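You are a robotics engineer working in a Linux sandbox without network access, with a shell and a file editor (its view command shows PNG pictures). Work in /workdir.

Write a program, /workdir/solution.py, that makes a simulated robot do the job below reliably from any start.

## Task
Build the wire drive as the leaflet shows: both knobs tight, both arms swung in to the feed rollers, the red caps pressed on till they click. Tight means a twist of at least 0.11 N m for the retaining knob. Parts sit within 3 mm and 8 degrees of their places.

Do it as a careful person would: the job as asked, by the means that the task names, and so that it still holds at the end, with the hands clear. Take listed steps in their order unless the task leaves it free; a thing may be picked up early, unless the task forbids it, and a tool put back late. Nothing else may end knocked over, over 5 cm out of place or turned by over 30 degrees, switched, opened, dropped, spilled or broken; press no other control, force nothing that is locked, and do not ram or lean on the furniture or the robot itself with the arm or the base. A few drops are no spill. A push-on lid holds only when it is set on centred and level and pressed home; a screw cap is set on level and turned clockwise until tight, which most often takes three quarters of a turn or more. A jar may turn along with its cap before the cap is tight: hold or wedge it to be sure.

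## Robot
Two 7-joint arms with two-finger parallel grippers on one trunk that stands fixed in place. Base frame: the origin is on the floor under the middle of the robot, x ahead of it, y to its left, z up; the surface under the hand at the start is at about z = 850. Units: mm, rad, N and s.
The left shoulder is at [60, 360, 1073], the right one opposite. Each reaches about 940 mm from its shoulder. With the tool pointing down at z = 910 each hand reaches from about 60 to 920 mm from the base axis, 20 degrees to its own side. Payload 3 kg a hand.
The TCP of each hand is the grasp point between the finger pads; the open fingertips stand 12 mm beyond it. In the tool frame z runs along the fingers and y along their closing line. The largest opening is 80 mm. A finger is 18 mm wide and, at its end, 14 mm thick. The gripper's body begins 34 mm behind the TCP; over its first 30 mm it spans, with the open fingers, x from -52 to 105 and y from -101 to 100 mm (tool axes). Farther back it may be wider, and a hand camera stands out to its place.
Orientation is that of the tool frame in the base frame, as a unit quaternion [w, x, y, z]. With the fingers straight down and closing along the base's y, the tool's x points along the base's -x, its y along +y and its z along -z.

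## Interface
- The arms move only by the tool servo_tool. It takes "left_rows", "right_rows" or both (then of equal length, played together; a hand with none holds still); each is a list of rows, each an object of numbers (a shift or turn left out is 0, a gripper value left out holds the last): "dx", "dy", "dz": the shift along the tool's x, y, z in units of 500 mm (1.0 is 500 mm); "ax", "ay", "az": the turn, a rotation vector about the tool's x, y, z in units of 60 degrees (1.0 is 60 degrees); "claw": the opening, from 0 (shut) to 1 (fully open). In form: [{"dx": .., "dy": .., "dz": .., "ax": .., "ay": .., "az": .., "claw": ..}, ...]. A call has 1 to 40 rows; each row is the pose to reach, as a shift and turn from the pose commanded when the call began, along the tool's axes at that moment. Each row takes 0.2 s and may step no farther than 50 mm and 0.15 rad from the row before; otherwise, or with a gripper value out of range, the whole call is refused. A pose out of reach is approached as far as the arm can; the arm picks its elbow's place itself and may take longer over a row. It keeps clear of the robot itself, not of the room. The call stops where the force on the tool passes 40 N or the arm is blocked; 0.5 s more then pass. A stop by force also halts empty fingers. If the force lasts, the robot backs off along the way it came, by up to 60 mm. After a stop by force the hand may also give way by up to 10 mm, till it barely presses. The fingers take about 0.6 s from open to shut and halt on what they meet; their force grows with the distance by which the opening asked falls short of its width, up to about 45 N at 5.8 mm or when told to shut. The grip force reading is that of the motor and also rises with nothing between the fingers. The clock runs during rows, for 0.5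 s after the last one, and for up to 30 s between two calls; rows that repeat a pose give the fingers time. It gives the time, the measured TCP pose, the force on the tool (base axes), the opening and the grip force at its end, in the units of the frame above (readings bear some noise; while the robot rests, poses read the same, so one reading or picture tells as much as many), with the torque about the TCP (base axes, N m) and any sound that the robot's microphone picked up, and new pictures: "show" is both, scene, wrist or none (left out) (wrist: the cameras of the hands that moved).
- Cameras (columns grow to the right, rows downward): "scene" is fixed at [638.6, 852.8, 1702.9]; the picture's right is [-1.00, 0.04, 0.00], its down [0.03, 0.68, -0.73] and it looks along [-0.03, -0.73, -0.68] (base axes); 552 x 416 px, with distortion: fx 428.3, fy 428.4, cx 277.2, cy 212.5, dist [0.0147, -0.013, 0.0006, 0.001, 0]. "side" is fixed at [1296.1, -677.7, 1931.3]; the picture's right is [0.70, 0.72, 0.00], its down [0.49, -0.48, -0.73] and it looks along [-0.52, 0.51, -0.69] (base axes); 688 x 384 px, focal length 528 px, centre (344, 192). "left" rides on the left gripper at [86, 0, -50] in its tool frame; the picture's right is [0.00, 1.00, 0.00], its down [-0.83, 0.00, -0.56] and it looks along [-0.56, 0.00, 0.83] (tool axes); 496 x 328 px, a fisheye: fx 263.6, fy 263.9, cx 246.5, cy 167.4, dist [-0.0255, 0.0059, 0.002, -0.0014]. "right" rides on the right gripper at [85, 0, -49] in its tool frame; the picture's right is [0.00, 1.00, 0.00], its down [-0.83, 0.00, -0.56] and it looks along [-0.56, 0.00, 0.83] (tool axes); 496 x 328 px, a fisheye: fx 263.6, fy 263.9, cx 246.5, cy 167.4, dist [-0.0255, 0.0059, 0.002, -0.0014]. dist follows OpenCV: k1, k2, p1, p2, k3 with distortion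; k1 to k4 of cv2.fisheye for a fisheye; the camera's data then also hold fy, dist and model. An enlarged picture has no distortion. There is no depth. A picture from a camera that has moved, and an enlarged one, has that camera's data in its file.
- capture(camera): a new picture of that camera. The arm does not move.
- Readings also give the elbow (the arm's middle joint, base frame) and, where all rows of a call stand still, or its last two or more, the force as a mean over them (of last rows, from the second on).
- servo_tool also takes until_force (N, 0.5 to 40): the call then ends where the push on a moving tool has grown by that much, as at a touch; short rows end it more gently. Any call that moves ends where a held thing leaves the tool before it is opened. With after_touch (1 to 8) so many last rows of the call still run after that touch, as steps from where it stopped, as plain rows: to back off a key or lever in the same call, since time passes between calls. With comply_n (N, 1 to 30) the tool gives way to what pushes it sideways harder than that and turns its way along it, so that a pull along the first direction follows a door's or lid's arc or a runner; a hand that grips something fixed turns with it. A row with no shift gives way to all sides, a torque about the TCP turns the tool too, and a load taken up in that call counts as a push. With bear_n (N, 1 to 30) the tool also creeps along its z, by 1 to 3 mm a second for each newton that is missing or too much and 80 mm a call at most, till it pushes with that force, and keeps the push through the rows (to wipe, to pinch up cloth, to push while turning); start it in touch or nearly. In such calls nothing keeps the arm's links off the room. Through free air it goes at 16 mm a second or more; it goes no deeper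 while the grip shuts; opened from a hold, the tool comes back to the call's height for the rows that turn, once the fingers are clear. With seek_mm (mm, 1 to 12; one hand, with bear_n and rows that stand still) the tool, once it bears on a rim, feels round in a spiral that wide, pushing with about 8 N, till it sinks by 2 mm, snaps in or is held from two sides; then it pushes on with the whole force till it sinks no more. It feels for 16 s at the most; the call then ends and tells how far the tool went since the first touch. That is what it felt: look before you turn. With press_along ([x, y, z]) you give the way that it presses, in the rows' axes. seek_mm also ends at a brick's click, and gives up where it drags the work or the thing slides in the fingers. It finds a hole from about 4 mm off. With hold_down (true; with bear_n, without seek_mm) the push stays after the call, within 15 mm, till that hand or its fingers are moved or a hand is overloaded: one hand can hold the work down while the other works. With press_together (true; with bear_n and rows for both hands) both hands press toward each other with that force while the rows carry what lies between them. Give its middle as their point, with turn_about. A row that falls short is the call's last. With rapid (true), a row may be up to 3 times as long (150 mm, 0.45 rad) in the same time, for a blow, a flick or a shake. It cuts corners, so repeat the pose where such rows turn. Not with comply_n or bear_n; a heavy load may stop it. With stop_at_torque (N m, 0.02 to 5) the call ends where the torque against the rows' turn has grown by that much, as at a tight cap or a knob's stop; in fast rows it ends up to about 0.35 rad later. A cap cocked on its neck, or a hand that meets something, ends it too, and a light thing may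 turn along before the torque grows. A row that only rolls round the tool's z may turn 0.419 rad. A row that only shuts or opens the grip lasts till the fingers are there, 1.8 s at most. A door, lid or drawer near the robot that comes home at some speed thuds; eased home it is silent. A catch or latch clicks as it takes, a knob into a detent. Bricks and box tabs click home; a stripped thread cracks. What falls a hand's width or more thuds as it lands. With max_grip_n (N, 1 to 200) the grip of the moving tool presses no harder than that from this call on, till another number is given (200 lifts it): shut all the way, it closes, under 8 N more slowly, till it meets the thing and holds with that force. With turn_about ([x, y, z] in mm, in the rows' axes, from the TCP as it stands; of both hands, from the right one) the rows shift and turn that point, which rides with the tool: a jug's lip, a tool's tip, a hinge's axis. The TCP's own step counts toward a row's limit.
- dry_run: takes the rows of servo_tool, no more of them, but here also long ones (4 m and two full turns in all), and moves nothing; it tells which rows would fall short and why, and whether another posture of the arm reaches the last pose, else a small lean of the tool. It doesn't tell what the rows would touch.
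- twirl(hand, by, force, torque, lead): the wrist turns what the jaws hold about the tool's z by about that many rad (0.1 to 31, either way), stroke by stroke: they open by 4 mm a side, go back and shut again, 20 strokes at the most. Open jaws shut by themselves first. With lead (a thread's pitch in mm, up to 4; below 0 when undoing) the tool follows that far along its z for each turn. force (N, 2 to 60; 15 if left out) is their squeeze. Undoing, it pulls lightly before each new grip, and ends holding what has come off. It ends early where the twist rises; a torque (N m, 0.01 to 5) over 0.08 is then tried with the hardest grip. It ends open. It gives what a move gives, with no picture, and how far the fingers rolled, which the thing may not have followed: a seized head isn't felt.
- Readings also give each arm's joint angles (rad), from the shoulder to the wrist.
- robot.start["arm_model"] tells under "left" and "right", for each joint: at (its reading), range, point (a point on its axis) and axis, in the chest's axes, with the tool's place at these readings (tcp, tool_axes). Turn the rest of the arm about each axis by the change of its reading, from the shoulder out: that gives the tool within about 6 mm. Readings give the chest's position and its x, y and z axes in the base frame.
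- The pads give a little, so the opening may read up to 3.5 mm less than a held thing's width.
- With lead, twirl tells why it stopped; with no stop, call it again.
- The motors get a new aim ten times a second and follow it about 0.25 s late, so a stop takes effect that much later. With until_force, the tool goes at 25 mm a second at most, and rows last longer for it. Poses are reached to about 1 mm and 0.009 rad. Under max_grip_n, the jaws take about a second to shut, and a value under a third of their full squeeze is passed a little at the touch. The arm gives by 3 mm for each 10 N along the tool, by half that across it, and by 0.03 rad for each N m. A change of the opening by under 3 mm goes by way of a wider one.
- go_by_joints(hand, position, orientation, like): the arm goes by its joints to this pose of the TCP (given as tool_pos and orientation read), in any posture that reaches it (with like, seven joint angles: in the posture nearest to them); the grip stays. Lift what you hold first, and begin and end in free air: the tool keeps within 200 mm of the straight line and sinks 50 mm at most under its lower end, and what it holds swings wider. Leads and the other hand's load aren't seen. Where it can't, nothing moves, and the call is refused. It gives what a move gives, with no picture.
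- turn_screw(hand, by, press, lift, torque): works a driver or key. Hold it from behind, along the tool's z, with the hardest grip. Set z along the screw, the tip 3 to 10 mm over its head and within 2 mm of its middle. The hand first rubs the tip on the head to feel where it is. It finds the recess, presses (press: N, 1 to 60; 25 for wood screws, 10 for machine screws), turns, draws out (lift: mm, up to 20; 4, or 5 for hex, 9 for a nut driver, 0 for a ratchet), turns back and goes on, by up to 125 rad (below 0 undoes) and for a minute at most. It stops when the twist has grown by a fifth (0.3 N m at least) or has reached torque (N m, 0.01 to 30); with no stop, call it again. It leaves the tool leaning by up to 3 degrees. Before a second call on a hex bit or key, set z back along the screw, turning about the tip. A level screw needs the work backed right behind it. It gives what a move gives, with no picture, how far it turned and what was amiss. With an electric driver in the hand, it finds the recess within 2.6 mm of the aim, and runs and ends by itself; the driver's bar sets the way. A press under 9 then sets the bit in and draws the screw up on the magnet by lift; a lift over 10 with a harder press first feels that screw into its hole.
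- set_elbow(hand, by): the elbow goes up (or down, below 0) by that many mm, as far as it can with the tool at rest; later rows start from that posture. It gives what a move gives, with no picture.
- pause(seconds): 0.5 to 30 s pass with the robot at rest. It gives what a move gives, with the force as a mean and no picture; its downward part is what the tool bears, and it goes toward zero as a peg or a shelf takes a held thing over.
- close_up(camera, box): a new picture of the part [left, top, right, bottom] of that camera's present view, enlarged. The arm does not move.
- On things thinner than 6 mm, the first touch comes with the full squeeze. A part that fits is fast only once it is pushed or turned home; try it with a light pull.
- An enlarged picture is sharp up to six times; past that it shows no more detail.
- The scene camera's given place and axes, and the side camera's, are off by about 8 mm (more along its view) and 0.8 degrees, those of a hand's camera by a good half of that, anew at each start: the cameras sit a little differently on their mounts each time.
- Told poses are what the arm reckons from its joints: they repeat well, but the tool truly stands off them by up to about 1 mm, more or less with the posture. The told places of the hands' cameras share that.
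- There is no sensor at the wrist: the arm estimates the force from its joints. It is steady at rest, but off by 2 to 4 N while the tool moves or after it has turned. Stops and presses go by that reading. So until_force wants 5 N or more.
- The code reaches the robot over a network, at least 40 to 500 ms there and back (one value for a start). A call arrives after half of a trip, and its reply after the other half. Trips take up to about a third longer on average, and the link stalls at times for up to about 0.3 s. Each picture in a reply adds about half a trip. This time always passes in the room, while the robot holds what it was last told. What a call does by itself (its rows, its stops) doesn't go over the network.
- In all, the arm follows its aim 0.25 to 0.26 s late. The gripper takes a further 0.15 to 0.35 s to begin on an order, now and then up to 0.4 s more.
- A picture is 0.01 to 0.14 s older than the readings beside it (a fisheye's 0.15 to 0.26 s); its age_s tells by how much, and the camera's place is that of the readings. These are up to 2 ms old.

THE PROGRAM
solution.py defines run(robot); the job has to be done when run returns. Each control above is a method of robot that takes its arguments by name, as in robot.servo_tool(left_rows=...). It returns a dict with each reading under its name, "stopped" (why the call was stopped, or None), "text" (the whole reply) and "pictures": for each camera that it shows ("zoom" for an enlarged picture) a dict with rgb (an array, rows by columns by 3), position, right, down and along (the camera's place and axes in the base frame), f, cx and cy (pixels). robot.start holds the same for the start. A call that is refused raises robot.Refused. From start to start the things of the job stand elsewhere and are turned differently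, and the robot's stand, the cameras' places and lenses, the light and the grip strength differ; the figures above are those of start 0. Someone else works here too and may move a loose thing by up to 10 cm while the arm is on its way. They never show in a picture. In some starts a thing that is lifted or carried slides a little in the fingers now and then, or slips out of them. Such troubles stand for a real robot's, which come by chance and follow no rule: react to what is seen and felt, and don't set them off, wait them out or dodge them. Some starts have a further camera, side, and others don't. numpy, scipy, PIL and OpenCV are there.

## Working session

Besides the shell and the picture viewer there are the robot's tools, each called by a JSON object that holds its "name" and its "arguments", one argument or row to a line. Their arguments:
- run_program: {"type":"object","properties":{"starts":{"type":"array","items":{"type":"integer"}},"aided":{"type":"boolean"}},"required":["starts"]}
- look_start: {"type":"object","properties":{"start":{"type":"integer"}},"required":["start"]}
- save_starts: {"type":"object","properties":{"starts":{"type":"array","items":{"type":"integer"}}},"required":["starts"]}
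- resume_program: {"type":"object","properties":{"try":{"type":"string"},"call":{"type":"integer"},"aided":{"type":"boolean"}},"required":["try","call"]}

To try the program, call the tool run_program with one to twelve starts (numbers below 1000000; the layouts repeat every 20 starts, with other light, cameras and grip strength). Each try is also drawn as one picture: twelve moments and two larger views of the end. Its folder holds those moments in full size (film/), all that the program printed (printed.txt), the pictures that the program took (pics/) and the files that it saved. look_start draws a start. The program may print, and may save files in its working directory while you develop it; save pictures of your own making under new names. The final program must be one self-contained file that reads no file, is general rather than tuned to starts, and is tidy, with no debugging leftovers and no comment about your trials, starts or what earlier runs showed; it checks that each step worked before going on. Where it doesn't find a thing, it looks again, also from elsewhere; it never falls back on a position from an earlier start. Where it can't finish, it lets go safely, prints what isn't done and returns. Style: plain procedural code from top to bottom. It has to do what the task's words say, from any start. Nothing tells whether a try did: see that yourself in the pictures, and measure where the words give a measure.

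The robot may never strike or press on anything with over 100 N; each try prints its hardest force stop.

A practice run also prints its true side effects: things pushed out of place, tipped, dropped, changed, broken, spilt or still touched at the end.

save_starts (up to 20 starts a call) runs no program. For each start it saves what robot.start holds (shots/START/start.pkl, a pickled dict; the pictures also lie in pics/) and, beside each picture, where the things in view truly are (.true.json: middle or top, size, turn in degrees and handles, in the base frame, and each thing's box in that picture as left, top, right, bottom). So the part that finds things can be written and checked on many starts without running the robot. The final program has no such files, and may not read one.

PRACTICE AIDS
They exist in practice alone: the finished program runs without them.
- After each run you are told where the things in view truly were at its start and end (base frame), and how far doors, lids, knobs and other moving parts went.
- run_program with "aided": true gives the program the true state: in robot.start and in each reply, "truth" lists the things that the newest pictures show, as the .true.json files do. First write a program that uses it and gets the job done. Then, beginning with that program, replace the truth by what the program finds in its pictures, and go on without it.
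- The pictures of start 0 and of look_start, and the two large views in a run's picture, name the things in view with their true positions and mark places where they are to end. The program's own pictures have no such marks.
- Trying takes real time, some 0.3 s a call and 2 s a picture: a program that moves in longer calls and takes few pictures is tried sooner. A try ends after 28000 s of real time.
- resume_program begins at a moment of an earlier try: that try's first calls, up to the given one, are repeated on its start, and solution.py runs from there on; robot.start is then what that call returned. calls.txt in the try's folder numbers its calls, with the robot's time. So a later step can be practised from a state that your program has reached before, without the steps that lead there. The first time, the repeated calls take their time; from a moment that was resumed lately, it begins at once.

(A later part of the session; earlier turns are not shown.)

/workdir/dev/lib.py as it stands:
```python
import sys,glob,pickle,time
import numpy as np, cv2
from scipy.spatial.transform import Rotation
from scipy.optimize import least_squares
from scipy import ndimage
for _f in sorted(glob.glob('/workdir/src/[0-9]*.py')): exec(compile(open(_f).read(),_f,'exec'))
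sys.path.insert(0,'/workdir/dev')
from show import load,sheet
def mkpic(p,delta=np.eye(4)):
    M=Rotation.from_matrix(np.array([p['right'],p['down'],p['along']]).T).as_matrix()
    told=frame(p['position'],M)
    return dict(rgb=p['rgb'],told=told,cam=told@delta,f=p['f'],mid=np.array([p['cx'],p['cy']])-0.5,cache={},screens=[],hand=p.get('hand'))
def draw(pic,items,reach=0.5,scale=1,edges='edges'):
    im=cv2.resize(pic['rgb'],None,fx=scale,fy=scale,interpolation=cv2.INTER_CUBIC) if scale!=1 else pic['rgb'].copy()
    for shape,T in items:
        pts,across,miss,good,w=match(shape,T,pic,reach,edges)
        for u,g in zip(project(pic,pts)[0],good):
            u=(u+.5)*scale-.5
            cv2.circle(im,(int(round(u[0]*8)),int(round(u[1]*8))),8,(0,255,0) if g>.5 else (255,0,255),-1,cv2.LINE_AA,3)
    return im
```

{"name": "run_program", "arguments": {
  "starts": [116,117,118,119,120,104,107,24,27]
}}

```text
start 116: the program ran to its end; ended at 1797 s after 786 calls; force stops 0; side effects: none; picture: runs/028_start116/film.png
truly, at the start (base frame, mm): middle wire guide middle [443.0, -11.0, 865.0], turned 5.0 degrees; inlet wire guide middle [584.0, 442.0, 863.0], turned -1.0 degrees; drive pinion middle [635.0, 345.0, 876.0], turned -76.0 degrees; gear wheel middle [541.0, 350.0, 871.0], turned 73.0 degrees; feed roller middle [454.0, -222.0, 872.0], turned 55.0 degrees; pressure arm middle [644.0, 255.0, 878.0], turned -108.0 degrees; gear wheel middle [552.0, 220.0, 871.0], turned -95.0 degrees; feed roller middle [516.0, -157.0, 864.0], turned -168.0 degrees; pressure arm middle [561.0, -256.0, 878.0], turned -110.0 degrees; retaining knob middle [454.0, -83.0, 859.0], turned -176.0 degrees; pivot cap middle [400.0, 260.0, 858.0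], turned 109.0 degrees; retaining knob middle [505.0, -360.0, 875.0], turned -24.0 degrees; pivot cap middle [564.0, -413.0, 858.0], turned 100.0 degrees; roller board middle [569.0, -281.0, 858.0], turned -95.0 degrees; wire drive housing middle [575.0, 10.0, 890.0], turned -90.0 degrees; gear board middle [572.0, 316.0, 858.0], turned -89.0 degrees
truly, at the end (base frame, mm): middle wire guide middle [560.0, 16.0, 915.0], turned -91.0 degrees; inlet wire guide middle [561.0, 95.0, 915.0], turned -91.0 degrees; drive pinion middle [524.0, 16.0, 910.0], turned -61.0 degrees; gear wheel middle [541.0, -20.0, 905.0], turned 44.0 degrees; feed roller middle [540.0, -20.0, 916.0], turned 12.0 degrees; pressure arm middle [589.0, 72.0, 912.0], turned -119.0 degrees; gear wheel middle [541.0, 52.0, 905.0], turned -115.0 degrees; feed roller middle [541.0, 52.0, 916.0], turned 15.0 degrees; pressure arm middle [587.0, -41.0, 912.0], turned 118.0 degrees; retaining knob middle [541.0, 52.0, 931.0], turned 115.0 degrees; pivot cap middle [603.0, 97.0, 931.0], turned 108.0 degrees; retaining knob middle [540.0, -20.0, 931.0], turned 46.0 degrees; pivot cap middle [601.0, -67.0, 931.0], turned 144.0 degrees; emergency stop knob middle [340.0, 633.0, 932.0], slid to 0.0 (shut 0.0, open 7.0); steel test strip middle [530.0, -540.0, 853.0], turned -87.0 degrees; steel test strip middle [525.0, -700.0, 853.0], turned -95.0 degrees
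truly, parts that move: emergency stop knob slides from 0 (shut) to 7 (open) mm: 0 at the start, 0 to 0 on the way, 0 at the end; axis far button slides from 0 (shut) to 4 (open) mm: -0 at the start, -0 to -0 on the way, -0 at the end; axis home button slides from 0 (shut) to 4 (open) mm: -0 at the start, -0 to -0 on the way, -0 at the end; axis carriage slides from 0 (shut) to 1300 (open) mm: 0 at the start, 0 to 0 on the way, 0 at the end
inlet guide: stopped in row 12 (left hand): the held thing left the tool; the commanded pose is now the measured one
inlet guide: stopped in row 7 (right hand): the held thing left the tool; the commanded pose is now the measured one
second arm: the second arm does not go on
The wire drive is built.

start 117: the program ran to its end; ended at 1350 s after 579 calls; force stops 0; side effects: none; picture: runs/028_start117/film.png
truly, at the start (base frame, mm): middle wire guide middle [556.0, -197.0, 881.0], turned -5.0 degrees; inlet wire guide middle [527.0, 302.0, 881.0], turned -4.0 degrees; drive pinion middle [448.0, 238.0, 876.0], turned -121.0 degrees; gear wheel middle [586.0, 405.0, 871.0], turned -32.0 degrees; feed roller middle [589.0, -345.0, 872.0], turned 38.0 degrees; pressure arm middle [656.0, 333.0, 878.0], turned 4.0 degrees; gear wheel middle [458.0, 167.0, 855.0], turned 94.0 degrees; feed roller middle [654.0, -173.0, 856.0], turned 1.0 degrees; pressure arm middle [486.0, -382.0, 878.0], turned -155.0 degrees; retaining knob middle [670.0, -276.0, 875.0], turned -135.0 degrees; pivot cap middle [617.0, 193.0, 858.0], turned 160.0 degrees; retaining knob middle [457.0, -24.0, 859.0], turned 75.0 degrees; pivot cap middle [614.0, -255.0, 874.0], turned -101.0 degrees; gear board middle [575.0,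 315.0, 858.0], turned -90.0 degrees; wire drive housing middle [575.0, 10.0, 890.0], turned -90.0 degrees; roller board middle [575.0, -295.0, 858.0], turned -90.0 degrees
truly, at the end (base frame, mm): middle wire guide middle [561.0, 17.0, 915.0], turned -89.0 degrees; inlet wire guide middle [561.0, 96.0, 915.0], turned -90.0 degrees; drive pinion middle [525.0, 17.0, 910.0], turned -94.0 degrees; gear wheel middle [543.0, -19.0, 905.0], turned -71.0 degrees; feed roller middle [543.0, -19.0, 916.0], turned 19.0 degrees; pressure arm middle [590.0, 73.0, 912.0], turned -117.0 degrees; gear wheel middle [543.0, 53.0, 905.0], turned 90.0 degrees; feed roller middle [542.0, 53.0, 916.0], turned 155.0 degrees; pressure arm middle [590.0, -39.0, 912.0], turned 118.0 degrees; retaining knob middle [543.0, -19.0, 931.0], turned -82.0 degrees; pivot cap middle [603.0, 99.0, 931.0], turned -169.0 degrees; retaining knob middle [542.0, 53.0, 931.0], turned 17.0 degrees; pivot cap middle [604.0, -65.0, 931.0], turned -86.0 degrees; emergency stop knob middle [340.0, 634.0, 932.0], slid to 0.0 (shut 0.0, open 7.0); steel test strip middle [530.0, -540.0, 853.0], turned -87.0 degrees; steel test strip middle [525.0, -700.0, 853.0], turned -95.0 degrees
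truly, parts that move: emergency stop knob slides from 0 (shut) to 7 (open) mm: 0 at the start, 0 to 0 on the way, 0 at the end; axis carriage slides from 0 (shut) to 1300 (open) mm: 0 at the start, 0 to 0 on the way, 0 at the end
The wire drive is built.

start 118: the program ran to its end; ended at 1634 s after 869 calls; force stops 1, the hardest at 40 N; side effects: none; picture: runs/028_start118/film.png
truly, at the start (base frame, mm): middle wire guide middle [762.0, -208.0, 865.0], turned -118.0 degrees; inlet wire guide middle [500.0, 250.0, 869.0], turned -143.0 degrees; drive pinion middle [666.0, 266.0, 876.0], turned 165.0 degrees; gear wheel middle [719.0, 146.0, 863.0], turned 99.0 degrees; feed roller middle [622.0, -401.0, 872.0], turned -7.0 degrees; pressure arm middle [744.0, 307.0, 878.0], turned -90.0 degrees; gear wheel middle [639.0, 370.0, 868.0], turned -174.0 degrees; feed roller middle [712.0, -269.0, 872.0], turned 75.0 degrees; pressure arm middle [557.0, -250.0, 878.0], turned -106.0 degrees; retaining knob middle [678.0, -207.0, 859.0], turned -74.0 degrees; pivot cap middle [551.0, 132.0, 858.0], turned 13.0 degrees; retaining knob middle [628.0, -464.0, 859.0], turned 52.0 degrees; pivot cap middle [739.0, -466.0, 858.0], turned -164.0 degrees; roller board middle [663.0, -344.0, 858.0], turned -90.0 degrees; gear board middle [675.0, 265.0, 858.0], turned -90.0 degrees; wire drive housing middle [675.0, -40.0, 890.0], turned -90.0 degrees
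truly, at the end (base frame, mm): middle wire guide middle [669.0, -25.0, 915.0], turned -91.0 degrees; inlet wire guide middle [669.0, 54.0, 915.0], turned -90.0 degrees; drive pinion middle [633.0, -25.0, 910.0], turned -172.0 degrees; gear wheel middle [650.0, 11.0, 905.0], turned 121.0 degrees; feed roller middle [650.0, -61.0, 916.0], turned -27.0 degrees; pressure arm middle [698.0, 31.0, 912.0], turned -118.0 degrees; gear wheel middle [650.0, -61.0, 905.0], turned 28.0 degrees; feed roller middle [650.0, 11.0, 916.0], turned 40.0 degrees; pressure arm middle [697.0, -81.0, 912.0], turned 117.0 degrees; retaining knob middle [650.0, 11.0, 931.0], turned -45.0 degrees; pivot cap middle [712.0, 57.0, 931.0], turned 24.0 degrees; retaining knob middle [650.0, -61.0, 931.0], turned 154.0 degrees; pivot cap middle [710.0, -107.0, 931.0], turned -107.0 degrees; emergency stop knob middle [440.0, 583.0, 932.0], slid to 0.0 (shut 0.0, open 7.0)
truly, parts that move: emergency stop knob slides from 0 (shut) to 7 (open) mm: 0 at the start, 0 to 0 on the way, 0 at the end; axis carriage slides from 0 (shut) to 1300 (open) mm: 0 at the start, 0 to 0 on the way, 0 at the end
inlet guide: the inlet guide is no longer where it was
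second knob: the second knob is not down tight yet
The wire drive is built.

start 119: the program ran to its end; ended at 1735 s after 758 calls; force stops 0; side effects: none; picture: runs/028_start119/film.png
truly, at the start (base frame, mm): middle wire guide middle [587.0, -311.0, 881.0], turned 83.0 degrees; inlet wire guide middle [472.0, 460.0, 881.0], turned 101.0 degrees; drive pinion middle [536.0, 268.0, 876.0], turned -123.0 degrees; gear wheel middle [618.0, 470.0, 868.0], turned 134.0 degrees; feed roller middle [591.0, -183.0, 872.0], turned -135.0 degrees; pressure arm middle [663.0, 250.0, 871.0], turned -158.0 degrees; gear wheel middle [549.0, 374.0, 871.0], turned 39.0 degrees; feed roller middle [503.0, -233.0, 872.0], turned -43.0 degrees; pressure arm middle [668.0, -243.0, 878.0], turned -118.0 degrees; retaining knob middle [618.0, -115.0, 859.0], turned 177.0 degrees; pivot cap middle [434.0, 256.0, 858.0], turned -30.0 degrees; retaining knob middle [449.0, -302.0, 875.0], turned 149.0 degrees; pivot cap middle [539.0, -364.0, 858.0], turned -161.0 degrees; roller board middle [575.0, -245.0, 858.0], turned -90.0 degrees; gear board middle [575.0, 365.0, 858.0], turned -90.0 degrees; wire drive housing middle [575.0, 60.0, 890.0], turned -90.0 degrees
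truly, at the end (base frame, mm): middle wire guide middle [560.0, 67.0, 915.0], turned 91.0 degrees; inlet wire guide middle [561.0, 146.0, 915.0], turned -90.0 degrees; drive pinion middle [525.0, 67.0, 910.0], turned -105.0 degrees; gear wheel middle [541.0, 31.0, 905.0], turned 114.0 degrees; feed roller middle [542.0, 103.0, 916.0], turned -39.0 degrees; pressure arm middle [589.0, 123.0, 912.0], turned -118.0 degrees; gear wheel middle [542.0, 103.0, 905.0], turned -4.0 degrees; feed roller middle [542.0, 31.0, 916.0], turned -79.0 degrees; pressure arm middle [589.0, 11.0, 912.0], turned 117.0 degrees; retaining knob middle [542.0, 103.0, 931.0], turned 100.0 degrees; pivot cap middle [603.0, 149.0, 931.0], turned -97.0 degrees; retaining knob middle [542.0, 31.0, 931.0], turned 175.0 degrees; pivot cap middle [602.0, -15.0, 931.0], turned -85.0 degrees; emergency stop knob middle [340.0, 684.0, 932.0], slid to 0.0 (shut 0.0, open 7.0); axis far button middle [285.0, 762.0, 910.0], slid to -0.0 (shut 0.0, open 4.0); axis home button middle [285.0, 812.0, 910.0], slid to -0.0 (shut 0.0, open 4.0)
truly, parts that move: emergency stop knob slides from 0 (shut) to 7 (open) mm: 0 at the start, 0 to 0 on the way, 0 at the end; axis far button slides from 0 (shut) to 4 (open) mm: -0 at the start, -0 to -0 on the way, -0 at the end; axis home button slides from 0 (shut) to 4 (open) mm: -0 at the start, -0 to -0 on the way, -0 at the end; axis carriage slides from 0 (shut) to 1300 (open) mm: 0 at the start, 0 to 0 on the way, 0 at the end
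first arm: the first arm does not go on
first arm: the housing is not where it was
second arm: the arm is no longer where it was
second arm: the second arm does not go on
The wire drive is built.

start 120: the program ran to its end; ended at 1403 s after 699 calls; force stops 0; side effects: none; picture: runs/028_start120/film.png
truly, at the start (base frame, mm): middle wire guide middle [648.0, -311.0, 881.0], turned 83.0 degrees; inlet wire guide middle [422.0, 250.0, 865.0], turned 157.0 degrees; drive pinion middle [433.0, 137.0, 860.0], turned 95.0 degrees; gear wheel middle [477.0, 354.0, 871.0], turned 130.0 degrees; feed roller middle [435.0, 61.0, 856.0], turned 95.0 degrees; pressure arm middle [667.0, 326.0, 878.0], turned -78.0 degrees; gear wheel middle [576.0, 380.0, 871.0], turned 1.0 degrees; feed roller middle [526.0, -231.0, 872.0], turned 90.0 degrees; pressure arm middle [431.0, -98.0, 862.0], turned 49.0 degrees; retaining knob middle [607.0, -180.0, 859.0], turned 76.0 degrees; pivot cap middle [509.0, 222.0, 874.0], turned 52.0 degrees; retaining knob middle [625.0, -259.0, 875.0], turned -58.0 degrees; pivot cap middle [615.0, -140.0, 858.0], turned 93.0 degrees; gear board middle [575.0, 315.0, 858.0], turned -90.0 degrees; roller board middle [575.0, -295.0, 858.0], turned -90.0 degrees; wire drive housing middle [575.0, 10.0, 890.0], turned -90.0 degrees
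truly, at the end (base frame, mm): middle wire guide middle [562.0, 17.0, 915.0], turned 90.0 degrees; inlet wire guide middle [561.0, 96.0, 915.0], turned -90.0 degrees; drive pinion middle [525.0, 17.0, 910.0], turned 142.0 degrees; gear wheel middle [542.0, 53.0, 905.0], turned 99.0 degrees; feed roller middle [542.0, 53.0, 916.0], turned 28.0 degrees; pressure arm middle [590.0, 73.0, 912.0], turned -118.0 degrees; gear wheel middle [543.0, -19.0, 905.0], turned -43.0 degrees; feed roller middle [543.0, -19.0, 916.0], turned 48.0 degrees; pressure arm middle [590.0, -39.0, 912.0], turned 117.0 degrees; retaining knob middle [543.0, -19.0, 931.0], turned 164.0 degrees; pivot cap middle [603.0, 99.0, 931.0], turned 58.0 degrees; retaining knob middle [543.0, 53.0, 931.0], turned -41.0 degrees; pivot cap middle [604.0, -65.0, 931.0], turned -34.0 degrees; emergency stop knob middle [340.0, 633.0, 932.0], slid to 0.0 (shut 0.0, open 7.0); steel test strip middle [530.0, -540.0, 853.0], turned -87.0 degrees; steel test strip middle [525.0, -700.0, 853.0], turned -95.0 degrees
truly, parts that move: emergency stop knob slides from 0 (shut) to 7 (open) mm: 0 at the start, 0 to 0 on the way, 0 at the end; axis carriage slides from 0 (shut) to 1300 (open) mm: 0 at the start, 0 to 0 on the way, 0 at the end
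inlet guide: stopped in row 6 (left hand): the held thing left the tool; the commanded pose is now the measured one
The wire drive is built.

start 104: the program ran to its end; ended at 2534 s after 1693 calls; force stops 0; side effects: none; picture: runs/028_start104/film.png
truly, at the start (base frame, mm): middle wire guide middle [479.0, -108.0, 865.0], turned -156.0 degrees; inlet wire guide middle [562.0, 461.0, 881.0], turned 148.0 degrees; drive pinion middle [521.0, 265.0, 876.0], turned -162.0 degrees; gear wheel middle [614.0, 297.0, 871.0], turned 169.0 degrees; feed roller middle [594.0, -367.0, 856.0], turned -130.0 degrees; pressure arm middle [645.0, 412.0, 878.0], turned -67.0 degrees; gear wheel middle [489.0, 482.0, 863.0], turned -173.0 degrees; feed roller middle [572.0, -236.0, 872.0], turned 98.0 degrees; pressure arm middle [444.0, -276.0, 875.0], turned -178.0 degrees; retaining knob middle [438.0, -192.0, 862.0], turned 29.0 degrees; pivot cap middle [460.0, 196.0, 858.0], turned 40.0 degrees; retaining knob middle [658.0, -110.0, 859.0], turned -106.0 degrees; pivot cap middle [658.0, -279.0, 874.0], turned 166.0 degrees; gear board middle [608.0, 368.0, 858.0], turned -87.0 degrees; roller board middle [583.0, -245.0, 858.0], turned -89.0 degrees; wire drive housing middle [575.0, 60.0, 890.0], turned -90.0 degrees
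truly, at the end (base frame, mm): middle wire guide middle [562.0, 67.0, 915.0], turned 91.0 degrees; inlet wire guide middle [562.0, 146.0, 915.0], turned -90.0 degrees; drive pinion middle [526.0, 67.0, 910.0], turned -143.0 degrees; gear wheel middle [543.0, 103.0, 905.0], turned 137.0 degrees; feed roller middle [543.0, 31.0, 916.0], turned -117.0 degrees; pressure arm middle [645.0, 412.0, 878.0], turned -67.0 degrees; gear wheel middle [543.0, 31.0, 905.0], turned 30.0 degrees; feed roller middle [543.0, 103.0, 916.0], turned -166.0 degrees; pressure arm middle [533.0, 339.0, 878.0], turned 144.0 degrees; retaining knob middle [438.0, -192.0, 862.0], turned 29.0 degrees; pivot cap middle [460.0, 196.0, 858.0], turned 40.0 degrees; retaining knob middle [543.0, 103.0, 931.0], turned -45.0 degrees; pivot cap middle [658.0, -279.0, 874.0], turned 166.0 degrees; emergency stop knob middle [340.0, 683.0, 932.0], slid to 0.0 (shut 0.0, open 7.0); steel test strip middle [530.0, -490.0, 853.0], turned -87.0 degrees; steel test strip middle [525.0, -650.0, 853.0], turned -95.0 degrees
truly, parts that move: emergency stop knob slides from 0 (shut) to 7 (open) mm: 0 at the start, 0 to 0 on the way, 0 at the end; axis carriage slides from 0 (shut) to 1300 (open) mm: 0 at the start, 0 to 0 on the way, 0 at the end
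second knob: there is no way to grip the knob
second knob: there is no way to grip the knob
second knob: there is no way to grip the knob
second knob: there is no way to grip the knob
second knob: there is no way to grip the knob
second knob: there is no way to grip the knob
second knob: there is no way to grip the knob
second knob: there is no way to grip the knob
second knob: there is no way to grip the knob
second knob: there is no way to grip the knob
second knob: there is no way to grip the knob
second knob: there is no way to grip the knob
second knob: there is no way to grip the knob
second knob: there is no way to grip the knob
second knob: there is no way to grip the knob
second knob: there is no way to grip the knob
second knob: there is no way to grip the knob
second knob: there is no way to grip the knob
second knob: there is no way to grip the knob
Stopped: the second knob could not be fitted. Not done: second knob, first arm, second arm, first cap, second cap

start 107: the program ran to its end; ended at 1676 s after 889 calls; force stops 0; side effects: none; picture: runs/028_start107/film.png
truly, at the start (base frame, mm): middle wire guide middle [577.0, -308.0, 881.0], turned 34.0 degrees; inlet wire guide middle [447.0, 432.0, 869.0], turned -135.0 degrees; drive pinion middle [659.0, 185.0, 860.0], turned -29.0 degrees; gear wheel middle [679.0, 415.0, 865.0], turned -57.0 degrees; feed roller middle [525.0, -260.0, 872.0], turned -77.0 degrees; pressure arm middle [707.0, 303.0, 878.0], turned 169.0 degrees; gear wheel middle [529.0, 288.0, 871.0], turned 128.0 degrees; feed roller middle [512.0, -330.0, 867.0], turned 126.0 degrees; pressure arm middle [713.0, -309.0, 878.0], turned 133.0 degrees; retaining knob middle [720.0, -171.0, 859.0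], turned 158.0 degrees; pivot cap middle [511.0, 186.0, 858.0], turned 112.0 degrees; retaining knob middle [642.0, -300.0, 875.0], turned 80.0 degrees; pivot cap middle [678.0, -379.0, 874.0], turned -133.0 degrees; gear board middle [615.0, 309.0, 858.0], turned -94.0 degrees; roller board middle [650.0, -321.0, 858.0], turned -91.0 degrees; wire drive housing middle [625.0, 10.0, 890.0], turned -90.0 degrees
truly, at the end (base frame, mm): middle wire guide middle [611.0, 17.0, 915.0], turned 91.0 degrees; inlet wire guide middle [610.0, 96.0, 915.0], turned -90.0 degrees; drive pinion middle [574.0, 17.0, 910.0], turned 27.0 degrees; gear wheel middle [591.0, -19.0, 905.0], turned 137.0 degrees; feed roller middle [591.0, 53.0, 916.0], turned -111.0 degrees; pressure arm middle [638.0, 73.0, 912.0], turned -117.0 degrees; gear wheel middle [591.0, 53.0, 905.0], turned 96.0 degrees; feed roller middle [591.0, -19.0, 916.0], turned -133.0 degrees; pressure arm middle [639.0, -39.0, 912.0], turned 118.0 degrees; retaining knob middle [591.0, 53.0, 931.0], turned 171.0 degrees; pivot cap middle [652.0, 99.0, 931.0], turned 19.0 degrees; retaining knob middle [591.0, -19.0, 931.0], turned 140.0 degrees; pivot cap middle [653.0, -65.0, 931.0], turned -112.0 degrees; emergency stop knob middle [390.0, 633.0, 932.0], slid to 0.0 (shut 0.0, open 7.0); axis far button middle [335.0, 712.0, 910.0], slid to -0.0 (shut 0.0, open 4.0); axis home button middle [335.0, 762.0, 910.0], slid to -0.0 (shut 0.0, open 4.0)
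truly, parts that move: emergency stop knob slides from 0 (shut) to 7 (open) mm: 0 at the start, 0 to 0 on the way, 0 at the end; axis far button slides from 0 (shut) to 4 (open) mm: -0 at the start, -0 to -0 on the way, -0 at the end; axis home button slides from 0 (shut) to 4 (open) mm: -0 at the start, -0 to -0 on the way, -0 at the end; axis carriage slides from 0 (shut) to 1300 (open) mm: 0 at the start, 0 to 0 on the way, 0 at the end
middle guide: the middle guide is no longer where it was
first arm: the first arm does not go on
first arm: the first arm does not go on
The wire drive is built.

start 24: the program ran to its end; ended at 2209 s after 1696 calls; force stops 0; side effects: none; picture: runs/028_start24/film.png
truly, at the start (base frame, mm): middle wire guide middle [479.0, -108.0, 865.0], turned -156.0 degrees; inlet wire guide middle [562.0, 461.0, 881.0], turned 148.0 degrees; drive pinion middle [521.0, 265.0, 876.0], turned -162.0 degrees; gear wheel middle [614.0, 297.0, 871.0], turned 169.0 degrees; feed roller middle [594.0, -367.0, 856.0], turned -130.0 degrees; pressure arm middle [645.0, 412.0, 878.0], turned -67.0 degrees; gear wheel middle [489.0, 482.0, 863.0], turned -173.0 degrees; feed roller middle [572.0, -236.0, 872.0], turned 98.0 degrees; pressure arm middle [444.0, -276.0, 875.0], turned -178.0 degrees; retaining knob middle [438.0, -192.0, 862.0], turned 29.0 degrees; pivot cap middle [460.0, 196.0, 858.0], turned 40.0 degrees; retaining knob middle [658.0, -110.0, 859.0], turned -106.0 degrees; pivot cap middle [658.0, -279.0, 874.0], turned 166.0 degrees; wire drive housing middle [575.0, 60.0, 890.0], turned -90.0 degrees; roller board middle [583.0, -245.0, 858.0], turned -89.0 degrees; hollow metal block middle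 [842.0, -59.0, 906.0], turned -90.0 degrees
truly, at the end (base frame, mm): middle wire guide middle [562.0, 67.0, 915.0], turned 92.0 degrees; inlet wire guide middle [562.0, 146.0, 915.0], turned -90.0 degrees; drive pinion middle [526.0, 67.0, 910.0], turned -137.0 degrees; gear wheel middle [543.0, 103.0, 905.0], turned 134.0 degrees; feed roller middle [543.0, 31.0, 916.0], turned 24.0 degrees; pressure arm middle [645.0, 412.0, 878.0], turned -67.0 degrees; gear wheel middle [543.0, 31.0, 905.0], turned 20.0 degrees; feed roller middle [543.0, 103.0, 916.0], turned -158.0 degrees; pressure arm middle [535.0, 337.0, 878.0], turned 146.0 degrees; retaining knob middle [438.0, -192.0, 862.0], turned 29.0 degrees; pivot cap middle [460.0, 196.0, 858.0], turned 40.0 degrees; retaining knob middle [543.0, 103.0, 931.0], turned -43.0 degrees; pivot cap middle [658.0, -279.0, 874.0], turned 166.0 degrees; emergency stop knob middle [340.0, 683.0, 932.0], slid to 0.0 (shut 0.0, open 7.0); axis far button middle [285.0, 762.0, 910.0], slid to -0.0 (shut 0.0, open 4.0); axis home button middle [285.0, 812.0, 910.0], slid to -0.0 (shut 0.0, open 4.0)
truly, parts that move: emergency stop knob slides from 0 (shut) to 7 (open) mm: 0 at the start, 0 to 0 on the way, 0 at the end; axis far button slides from 0 (shut) to 4 (open) mm: -0 at the start, -0 to -0 on the way, -0 at the end; axis home button slides from 0 (shut) to 4 (open) mm: -0 at the start, -0 to -0 on the way, -0 at the end; axis carriage slides from 0 (shut) to 1300 (open) mm: 0 at the start, 0 to 0 on the way, 0 at the end
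second knob: there is no way to grip the knob
second knob: there is no way to grip the knob
second knob: there is no way to grip the knob
second knob: there is no way to grip the knob
second knob: there is no way to grip the knob
second knob: there is no way to grip the knob
second knob: there is no way to grip the knob
second knob: there is no way to grip the knob
second knob: there is no way to grip the knob
second knob: there is no way to grip the knob
second knob: there is no way to grip the knob
second knob: there is no way to grip the knob
second knob: there is no way to grip the knob
second knob: there is no way to grip the knob
second knob: there is no way to grip the knob
second knob: there is no way to grip the knob
second knob: there is no way to grip the knob
second knob: there is no way to grip the knob
second knob: there is no way to grip the knob
Stopped: the second knob could not be fitted. Not done: second knob, first arm, second arm, first cap, second cap

start 27: the program ran to its end; ended at 1635 s after 760 calls; force stops 0; side effects: none; picture: runs/028_start27/film.png
truly, at the start (base frame, mm): middle wire guide middle [577.0, -308.0, 881.0], turned 34.0 degrees; inlet wire guide middle [447.0, 432.0, 869.0], turned -135.0 degrees; drive pinion middle [659.0, 185.0, 860.0], turned -29.0 degrees; gear wheel middle [679.0, 415.0, 865.0], turned -57.0 degrees; feed roller middle [525.0, -260.0, 872.0], turned -77.0 degrees; pressure arm middle [706.0, 303.0, 878.0], turned 169.0 degrees; gear wheel middle [529.0, 288.0, 871.0], turned 128.0 degrees; feed roller middle [512.0, -330.0, 867.0], turned 126.0 degrees; pressure arm middle [713.0, -309.0, 878.0], turned 133.0 degrees; retaining knob middle [720.0, -171.0, 859.0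], turned 158.0 degrees; pivot cap middle [511.0, 186.0, 858.0], turned 112.0 degrees; retaining knob middle [642.0, -299.0, 875.0], turned 80.0 degrees; pivot cap middle [678.0, -379.0, 874.0], turned -133.0 degrees; roller board middle [650.0, -321.0, 858.0], turned -91.0 degrees; gear board middle [615.0, 309.0, 858.0], turned -94.0 degrees; wire drive housing middle [625.0, 10.0, 890.0], turned -90.0 degrees
truly, at the end (base frame, mm): middle wire guide middle [609.0, 15.0, 915.0], turned 89.0 degrees; inlet wire guide middle [610.0, 94.0, 915.0], turned -91.0 degrees; drive pinion middle [573.0, 16.0, 910.0], turned 21.0 degrees; gear wheel middle [590.0, -21.0, 905.0], turned 145.0 degrees; feed roller middle [591.0, 51.0, 916.0], turned 24.0 degrees; pressure arm middle [638.0, 71.0, 912.0], turned -117.0 degrees; gear wheel middle [591.0, 51.0, 905.0], turned 95.0 degrees; feed roller middle [590.0, -21.0, 916.0], turned -137.0 degrees; pressure arm middle [637.0, -41.0, 912.0], turned 117.0 degrees; retaining knob middle [591.0, 51.0, 931.0], turned 170.0 degrees; pivot cap middle [652.0, 97.0, 931.0], turned 75.0 degrees; retaining knob middle [590.0, -21.0, 931.0], turned 144.0 degrees; pivot cap middle [651.0, -67.0, 931.0], turned -99.0 degrees; emergency stop knob middle [390.0, 634.0, 932.0], slid to 0.0 (shut 0.0, open 7.0); axis far button middle [335.0, 712.0, 910.0], slid to -0.0 (shut 0.0, open 4.0); axis home button middle [335.0, 762.0, 910.0], slid to -0.0 (shut 0.0, open 4.0)
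truly, parts that move: emergency stop knob slides from 0 (shut) to 7 (open) mm: 0 at the start, 0 to 0 on the way, 0 at the end; axis far button slides from 0 (shut) to 4 (open) mm: -0 at the start, -0 to -0 on the way, -0 at the end; axis home button slides from 0 (shut) to 4 (open) mm: -0 at the start, -0 to -0 on the way, -0 at the end; axis carriage slides from 0 (shut) to 1300 (open) mm: 0 at the start, 0 to 0 on the way, 0 at the end
middle guide: the middle guide does not go on
second arm: the second arm does not go on
second arm: the hand met something as it put the arm down
The wire drive is built.
```

```bash
cd /workdir; for s in 116 117 118 119 120 104 107 24 27; do echo "$s unwind $(grep -c UNWIND runs/028_start$s/trace.txt) short $(grep -c SHORT runs/028_start$s/trace.txt) leant $(grep -c LEANT runs/028_start$s/trace.txt) $(tail -1 runs/028_start$s/trace.txt)"; done; grep -h "SHORT\|LEANT" runs/028_*/trace.txt | cut -c1-260 | head -20; sed -n '/== second knob/,+7p' runs/028_start24/trace.txt | cut -c1-200
```

```text
116 unwind 1 short 0 leant 0 [ 786  1797s] end; real 2247 cpu 178 rss MB 347
117 unwind 3 short 0 leant 0 [ 579  1350s] end; real 1773 cpu 118 rss MB 376
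118 unwind 3 short 0 leant 0 [ 869  1634s] end; real 2127 cpu 161 rss MB 452
119 unwind 1 short 0 leant 0 [ 758  1735s] end; real 2282 cpu 199 rss MB 372
120 unwind 0 short 0 leant 0 [ 699  1403s] end; real 1942 cpu 151 rss MB 359
104 unwind 5 short 0 leant 0 [1693  2534s] end; real 2908 cpu 386 rss MB 433
107 unwind 2 short 0 leant 0 [ 889  1676s] end; real 2355 cpu 202 rss MB 398
24 unwind 5 short 0 leant 0 [1696  2209s] end; real 2747 cpu 383 rss MB 445
27 unwind 2 short 0 leant 0 [ 760  1635s] end; real 2122 cpu 155 rss MB 352
[ 408   771s] == second knob
[ 415   780s]    inspect: [ 441.3 -187.6  856.1] tilt 43 yaw -12 share 0.52 moved 0.9  #112..113
[ 415   780s]    plan_pick: None 
[ 418   795s]       UNWIND left [-1.48 -0.84  2.23  1.38  0.69  1.2  -0.33] [ 433. -267.  983.] -> [ 434. -267.  984.]
[ 425   809s]    inspect: [ 475.8 -275.9  874.9] tilt 24 yaw -178 share 0.56 moved 3.4  #114..115
[ 425   809s]    plan_pick: left lean 24 yaw -31 width 22 open 36 inhand tilt 0 
[ 434   826s]    take_hold: gap 21.3 share 0.37 P [ 0.  0. 22.] axis [ 0.  0. -1.]  #116
[ 436   828s]    measure_held: share 0.13 P [ 0.  0. 22.] axis [ 0.  0. -1.]  #117
```

```bash
cd /workdir && show(){ echo "#### $1 $2"; sed -n "/== $2/,/== /p" runs/028_start$1/trace.txt | head -$3 | grep -v UNWIND | cut -c1-190 | sed 's/force as was asked.*/force/'; }; show 119 "first arm" 42; show 107 "first arm" 50
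```

```text
#### 119 first arm
[ 440  1091s] == first arm
[ 445  1105s]    inspect: [690.4 266.9 865. ] tilt 29 yaw -158 share 0.53 moved 0.8  #125..126
[ 445  1105s]    plan_pick: left lean 29 yaw -4 width 22 open 36 inhand tilt 0 
[ 454  1123s]    take_hold: gap 21.1 share 0.36 P [ 0.  0. 22.] axis [ 0.  0. -1.]  #127
[ 456  1125s]    measure_held: share 0.12 P [ 0.  0. 22.] axis [ 0.  0. -1.]  #128
[ 460  1133s]    measure_held: share 0.12 P [ 0.  0. 22.] axis [ 0.  0. -1.]  #129
[ 462  1136s]    measure_held: share 0.13 P [ 0.  0. 22.] axis [ 0.  0. -1.]  #130
[ 464  1136s]    measure_site: share 0.05 seat [604.52 148.85] [603.67 149.31]  #131..132
[ 468  1148s]       play 7 -> [603.2 149.5 950.1] aim z 916.8 F [0.  0.7 0.9] part [603.27 149.67 928.1 ] | force
[ 469  1149s]       play 12 -> [603.2 149.5 950.1] aim z 913.3 F [-0.2  0.8  1.4] part [603.27 149.67 928.1 ] | force
[ 470  1157s]       play 10 3 -> [607.  152.2 935.6] aim z 950.1 F [ 3.9 -1.2 -3.7] part [607.02 152.16 913.6 ] | it sank and bears again, or is held from two sides; the comm
[ 471  1159s]       play 12 -> [607.5 152.7 928.4] aim z 913.3 F [-0.4  0.1  0.4] part [607.56 152.68 906.4 ] | force
[ 472  1164s]       play 10 3 -> [606.5 153.1 928.3] aim z 928.4 F [-2.   0.6  0.1] part [606.73 153.   906.3 ] | it sank and bears again, or is held from two sides; the comm
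[ 473  1166s]       play 14 -> [606.6 153.  928.1] aim z 911.9 F [ 0.  -0.3 -0.3] part [606.85 152.86 906.1 ] | force
[ 473  1166s]    work_home TROUBLE: the first arm does not go on pics 133..132
[ 475  1168s]    measure_held: share 0.12 P [ 0.  0. 22.] axis [ 0.  0. -1.]  #133
[ 475  1168s]    plan_drop: at [ 79. 249. -12.] lean 0 part tilt 0 
[ 479  1180s]    measure_held: share 0.12 P [ 0.  0. 22.] axis [ 0.  0. -1.]  #134
[ 480  1184s]       play 6 -> [640.2 317.2 887.4] aim z 887.7 F [ 2.5 -1.  -0.6] part [640.12 317.14 865.4 ] | None
[ 482  1188s]    put_down:  cpu 4s #134
[ 485  1194s]    find_housing: [560.7  67.1 898.4] tilt 0 yaw 0  #135
[ 490  1197s]    look_around: arm [ 106 -312  -23] t1 m194; cap [-127  189  -39] t1 m66; cap [ -22 -432  -39] t0 m64; arm [ 48 260 -22] t0 m84  #136
[ 490  1197s]    recover:  cpu 9s #133..136
[ 494  1208s]    inspect: [636.9 320.7 865.7] tilt 0 yaw 147 share 0.43 moved 10.9  #137..138
[ 494  1208s]    plan_pick: left lean 0 yaw -63 width 22 open 36 inhand tilt 0 
[ 502  1223s]    take_hold: gap 21.1 share 0.48 P [ 0.  0. 22.] axis [ 0.  0. -1.]  #139
[ 504  1225s]    measure_held: share 0.17 P [ 0.  0. 22.] axis [ 0.  0. -1.]  #140
[ 508  1235s]    measure_held: share 0.17 P [ 0.  0. 22.] axis [ 0.  0. -1.]  #141
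[ 510  1238s]    measure_held: share 0.15 P [ 0.  0. 22.] axis [ 0.  0. -1.]  #142
[ 511  1238s]    measure_site TROUBLE: the housing is not where it was pics 143..143
[ 511  1238s]    put_on TROUBLE: the housing is not where it was pics 141..143
[ 513  1246s]    measure_held: share 0.18 P [ 0.  0. 22.] axis [ 0.  0. -1.]  #144
[ 513  1246s]    plan_drop: at [ 79. 249. -12.] lean 0 part tilt 0 
[ 516  1256s]    measure_held: share 0.12 P [ 0.  0. 22.] axis [ 0.  0. -1.]  #145
[ 517  1261s]       play 6 -> [640.8 317.1 888.9] aim z 887.7 F [ 1.3 -0.2  3.8] part [640.68 317.06 866.9 ] | None
[ 519  1265s]    put_down:  cpu 4s #145
[ 522  1270s]    find_housing: [560.8  66.8 898.2] tilt 0 yaw -0  #146
[ 527  1273s]    look_around: arm [ 106 -312  -23] t1 m194; cap [-127  189  -39] t1 m66; cap [ -22 -432  -39] t0 m64; arm [ 49 260 -21] t0 m84  #147
[ 527  1273s]    recover:  cpu 9s #144..147
[ 531  1284s]    inspect: [637.4 321.  865.7] tilt 0 yaw 147 share 0.43 moved 11.2  #148..149
[ 531  1284s]    plan_pick: left lean 0 yaw -63 width 22 open 36 inhand tilt 0 
[ 539  1300s]    take_hold: gap 21.7 share 0.49 P [ 0.  0. 22.] axis [ 0.  0. -1.]  #150
#### 107 first arm
[ 541  1130s] == first arm
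[ 546  1142s]    inspect: [735.7 297.1 865.7] tilt 0 yaw 169 share 0.53 moved 2.8  #144..145
[ 546  1142s]    plan_pick: left lean 0 yaw -41 width 22 open 36 inhand tilt 0 
[ 554  1155s]    take_hold: gap 21.1 share 0.69 P [ 0.  0. 22.] axis [ 0.  0. -1.]  #146
[ 556  1157s]    measure_held: share 0.12 P [ 0.  0. 22.] axis [ 0.  0. -1.]  #147
[ 560  1165s]    measure_held: share 0.12 P [ 0.  0. 22.] axis [ 0.  0. -1.]  #148
[ 562  1168s]    measure_held: share 0.12 P [ 0.  0. 22.] axis [ 0.  0. -1.]  #149
[ 564  1168s]    measure_site: share 0.04 seat [654.08  98.34] [653.39  97.82]  #150..151
[ 568  1177s]       play 7 -> [653.6  97.9 951.7] aim z 916.8 F [ 1.7  0.  -0.3] part [653.48  97.85 929.7 ] | force
[ 569  1179s]       play 12 -> [653.6  98.  951.7] aim z 913.3 F [ 0.5 -0.7 -0.9] part [653.58  97.94 929.7 ] | force
[ 570  1187s]       play 10 3 -> [657.3 102.3 929.9] aim z 951.7 F [-0.8 -0.6  0.5] part [656.97 101.73 907.91] | it sank and bears again, or is held from two sides; the comm
[ 571  1188s]       play 12 -> [657.3 102.3 929.9] aim z 913.3 F [ 0.6 -0.4  0.4] part [656.97 101.73 907.91] | force
[ 572  1193s]       play 10 3 -> [657.3 102.3 929.7] aim z 929.9 F [-0.5 -0.2  1.3] part [656.91 101.76 907.71] | it sank and bears again, or is held from two sides; the comm
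[ 573  1195s]       play 14 -> [657.4 102.3 929.7] aim z 911.9 F [0.6 0.  0.3] part [657.01 101.76 907.71] | force
[ 573  1195s]    work_home TROUBLE: the first arm does not go on pics 152..151
[ 575  1197s]    measure_held: share 0.12 P [ 0.  0. 22.] axis [ 0.  0. -1.]  #152
[ 575  1197s]    plan_drop: at [ 81. 226. -12.] lean 0 part tilt 0 
[ 579  1208s]    measure_held: share 0.14 P [ 0.  0. 22.] axis [ 0.  0. -1.]  #153
[ 580  1213s]       play 6 -> [692.  242.4 887.4] aim z 887.7 F [-0.7 -1.9 -2.4] part [692.02 242.34 865.4 ] | None
[ 582  1216s]    put_down:  cpu 4s #153
[ 585  1221s]    find_housing: [611.1  16.6 897.7] tilt 0 yaw -0  #154
[ 590  1223s]    look_around: arm [ 101 -324  -23] t0 m18; cap [-100  171  -40] t179 m69; middle guide [ -34 -325  -19] t0 m18; cap [  68 -396  -27] t1 m56; arm [ 52 240 -22] t0 m84  #155
[ 656  1271s]    survey: 2 boards; cap [-100  171  -40] t179 m69; middle guide [ -34 -325  -19] t0 m18; cap [  68 -396  -27] t1 m56; arm [ 52 240 -22] t0 m84; arm [ 101 -324  -23] t0 m202 cp
[ 656  1271s]    recover:  cpu 16s #152..169
[ 660  1282s]    inspect: [689.5 246.1 865.7] tilt 0 yaw 140 share 0.50 moved 10.9  #170..171
[ 660  1282s]    plan_pick: left lean 0 yaw -70 width 22 open 36 inhand tilt 0 
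[ 668  1295s]    take_hold: gap 21.1 share 0.65 P [ 0.  0. 22.] axis [ 0.  0. -1.]  #172
[ 670  1297s]    measure_held: share 0.19 P [ 0.  0. 22.] axis [ 0.  0. -1.]  #173
[ 674  1306s]    measure_held: share 0.10 P [ 0.  0. 22.] axis [ 0.  0. -1.]  #174
[ 676  1309s]    measure_held: share 0.12 P [ 0.  0. 22.] axis [ 0.  0. -1.]  #175
[ 678  1309s]    measure_site: share 0.06 seat [653.39  97.82] [654.3  98.5]  #176..177
[ 682  1319s]       play 7 -> [654.6  98.5 953.2] aim z 916.8 F [-0.5  0.4  1.6] part [654.48  98.55 931.2 ] | force
[ 683  1321s]       play 12 -> [654.7  98.5 953.2] aim z 913.3 F [-0.9  1.  -1.2] part [654.72  98.56 931.2 ] | force
[ 684  1326s]       play 10 3 -> [657.  101.8 931.7] aim z 953.2 F [ 1.  -0.8  0.5] part [656.5  101.16 909.71] | it sank and bears again, or is held from two sides; the comm
[ 685  1328s]       play 12 -> [657.  101.8 931.7] aim z 913.3 F [-0.9  0.7  0.1] part [656.5  101.16 909.71] | force
[ 686  1333s]       play 10 3 -> [655.  102.6 931.7] aim z 931.7 F [-0.3  0.8 -0.1] part [654.64 101.87 909.71] | it sank and bears again, or is held from two sides; the comm
[ 687  1335s]       play 14 -> [655.  102.6 931.7] aim z 911.9 F [0.3 0.5 0.4] part [654.62 101.91 909.71] | force
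[ 687  1335s]    work_home TROUBLE: the first arm does not go on pics 178..177
[ 689  1337s]    measure_held: share 0.15 P [ 0.  0. 22.] axis [ 0.  0. -1.]  #178
[ 689  1337s]    plan_drop: at [ 80. 226. -12.] lean 0 part tilt 0 
[ 693  1348s]    measure_held: share 0.19 P [ 0.  0. 22.] axis [ 0.  0. -1.]  #179
[ 694  1353s]       play 6 -> [691.7 242.1 888.4] aim z 887.7 F [0.6 1.3 1.2] part [691.58 242.16 866.4 ] | None
[ 696  1356s]    put_down:  cpu 5s #179
[ 699  1361s]    find_housing: [610.1  16.3 898. ] tilt 0 yaw 0  #180
[ 704  1363s]    look_around: cap [-101  170  -40] t179 m69; middle guide [ -35 -326  -19] t0 m18; cap [  67 -397  -27] t1 m56; arm [ 100 -325  -23] t0 m202; arm [ 51 239 -21] t0 m84  #181
[ 704  1363s]    recover:  cpu 10s #178..181
[ 708  1372s]    inspect: [689.2 245.6 865.7] tilt 0 yaw 140 share 0.50 moved 10.9  #182..183
[ 708  1372s]    plan_pick: left lean 0 yaw -70 width 22 open 36 inhand tilt 0 
[ 715  1385s]    take_hold: gap 21.7 share 0.64 P [ 0.  0. 22.] axis [ 0.  0. -1.]  #184
[ 717  1387s]    measure_held: share 0.63 P [-0.1  -0.44 21.66] axis [-0.  0. -1.]  #185
```

```bash
cd /workdir && cat dev/see.py | head -20; python3 dev/see.py 028_start107 '[146,147,150,172,173,176,184,185]' 4
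```

```text
# usage: see.py RUN 'indices or tag' cols [scale]
exec(open('/workdir/dev/lib.py').read())
L=load(sys.argv[1]+'/'); a=sys.argv[2]
idx=[i for i,p in enumerate(L) if p['tag']==a] or list(eval(a))
ims=[]
for i in idx:
    p=L[i]
    f=p.get('fit'); im=draw(p,[({**SHAPES,'housing':HOUSING,**{s['name']+' marks':s['marks'] for s in SITES}}[f[0]],f[1])]) if f and '-r' not in sys.argv else p['rgb']
    ims.append(cv2.resize(im,(496,496),interpolation=cv2.INTER_AREA) if im.shape[0]>496 and '-b' not in sys.argv else im)
sheet(ims,int(sys.argv[3]),scale=float(sys.argv[4]) if len(sys.argv)>4 and sys.argv[4][0]!='-' else 1,labels=[f"{i} {L[i]['tag']}" for i in idx])
```

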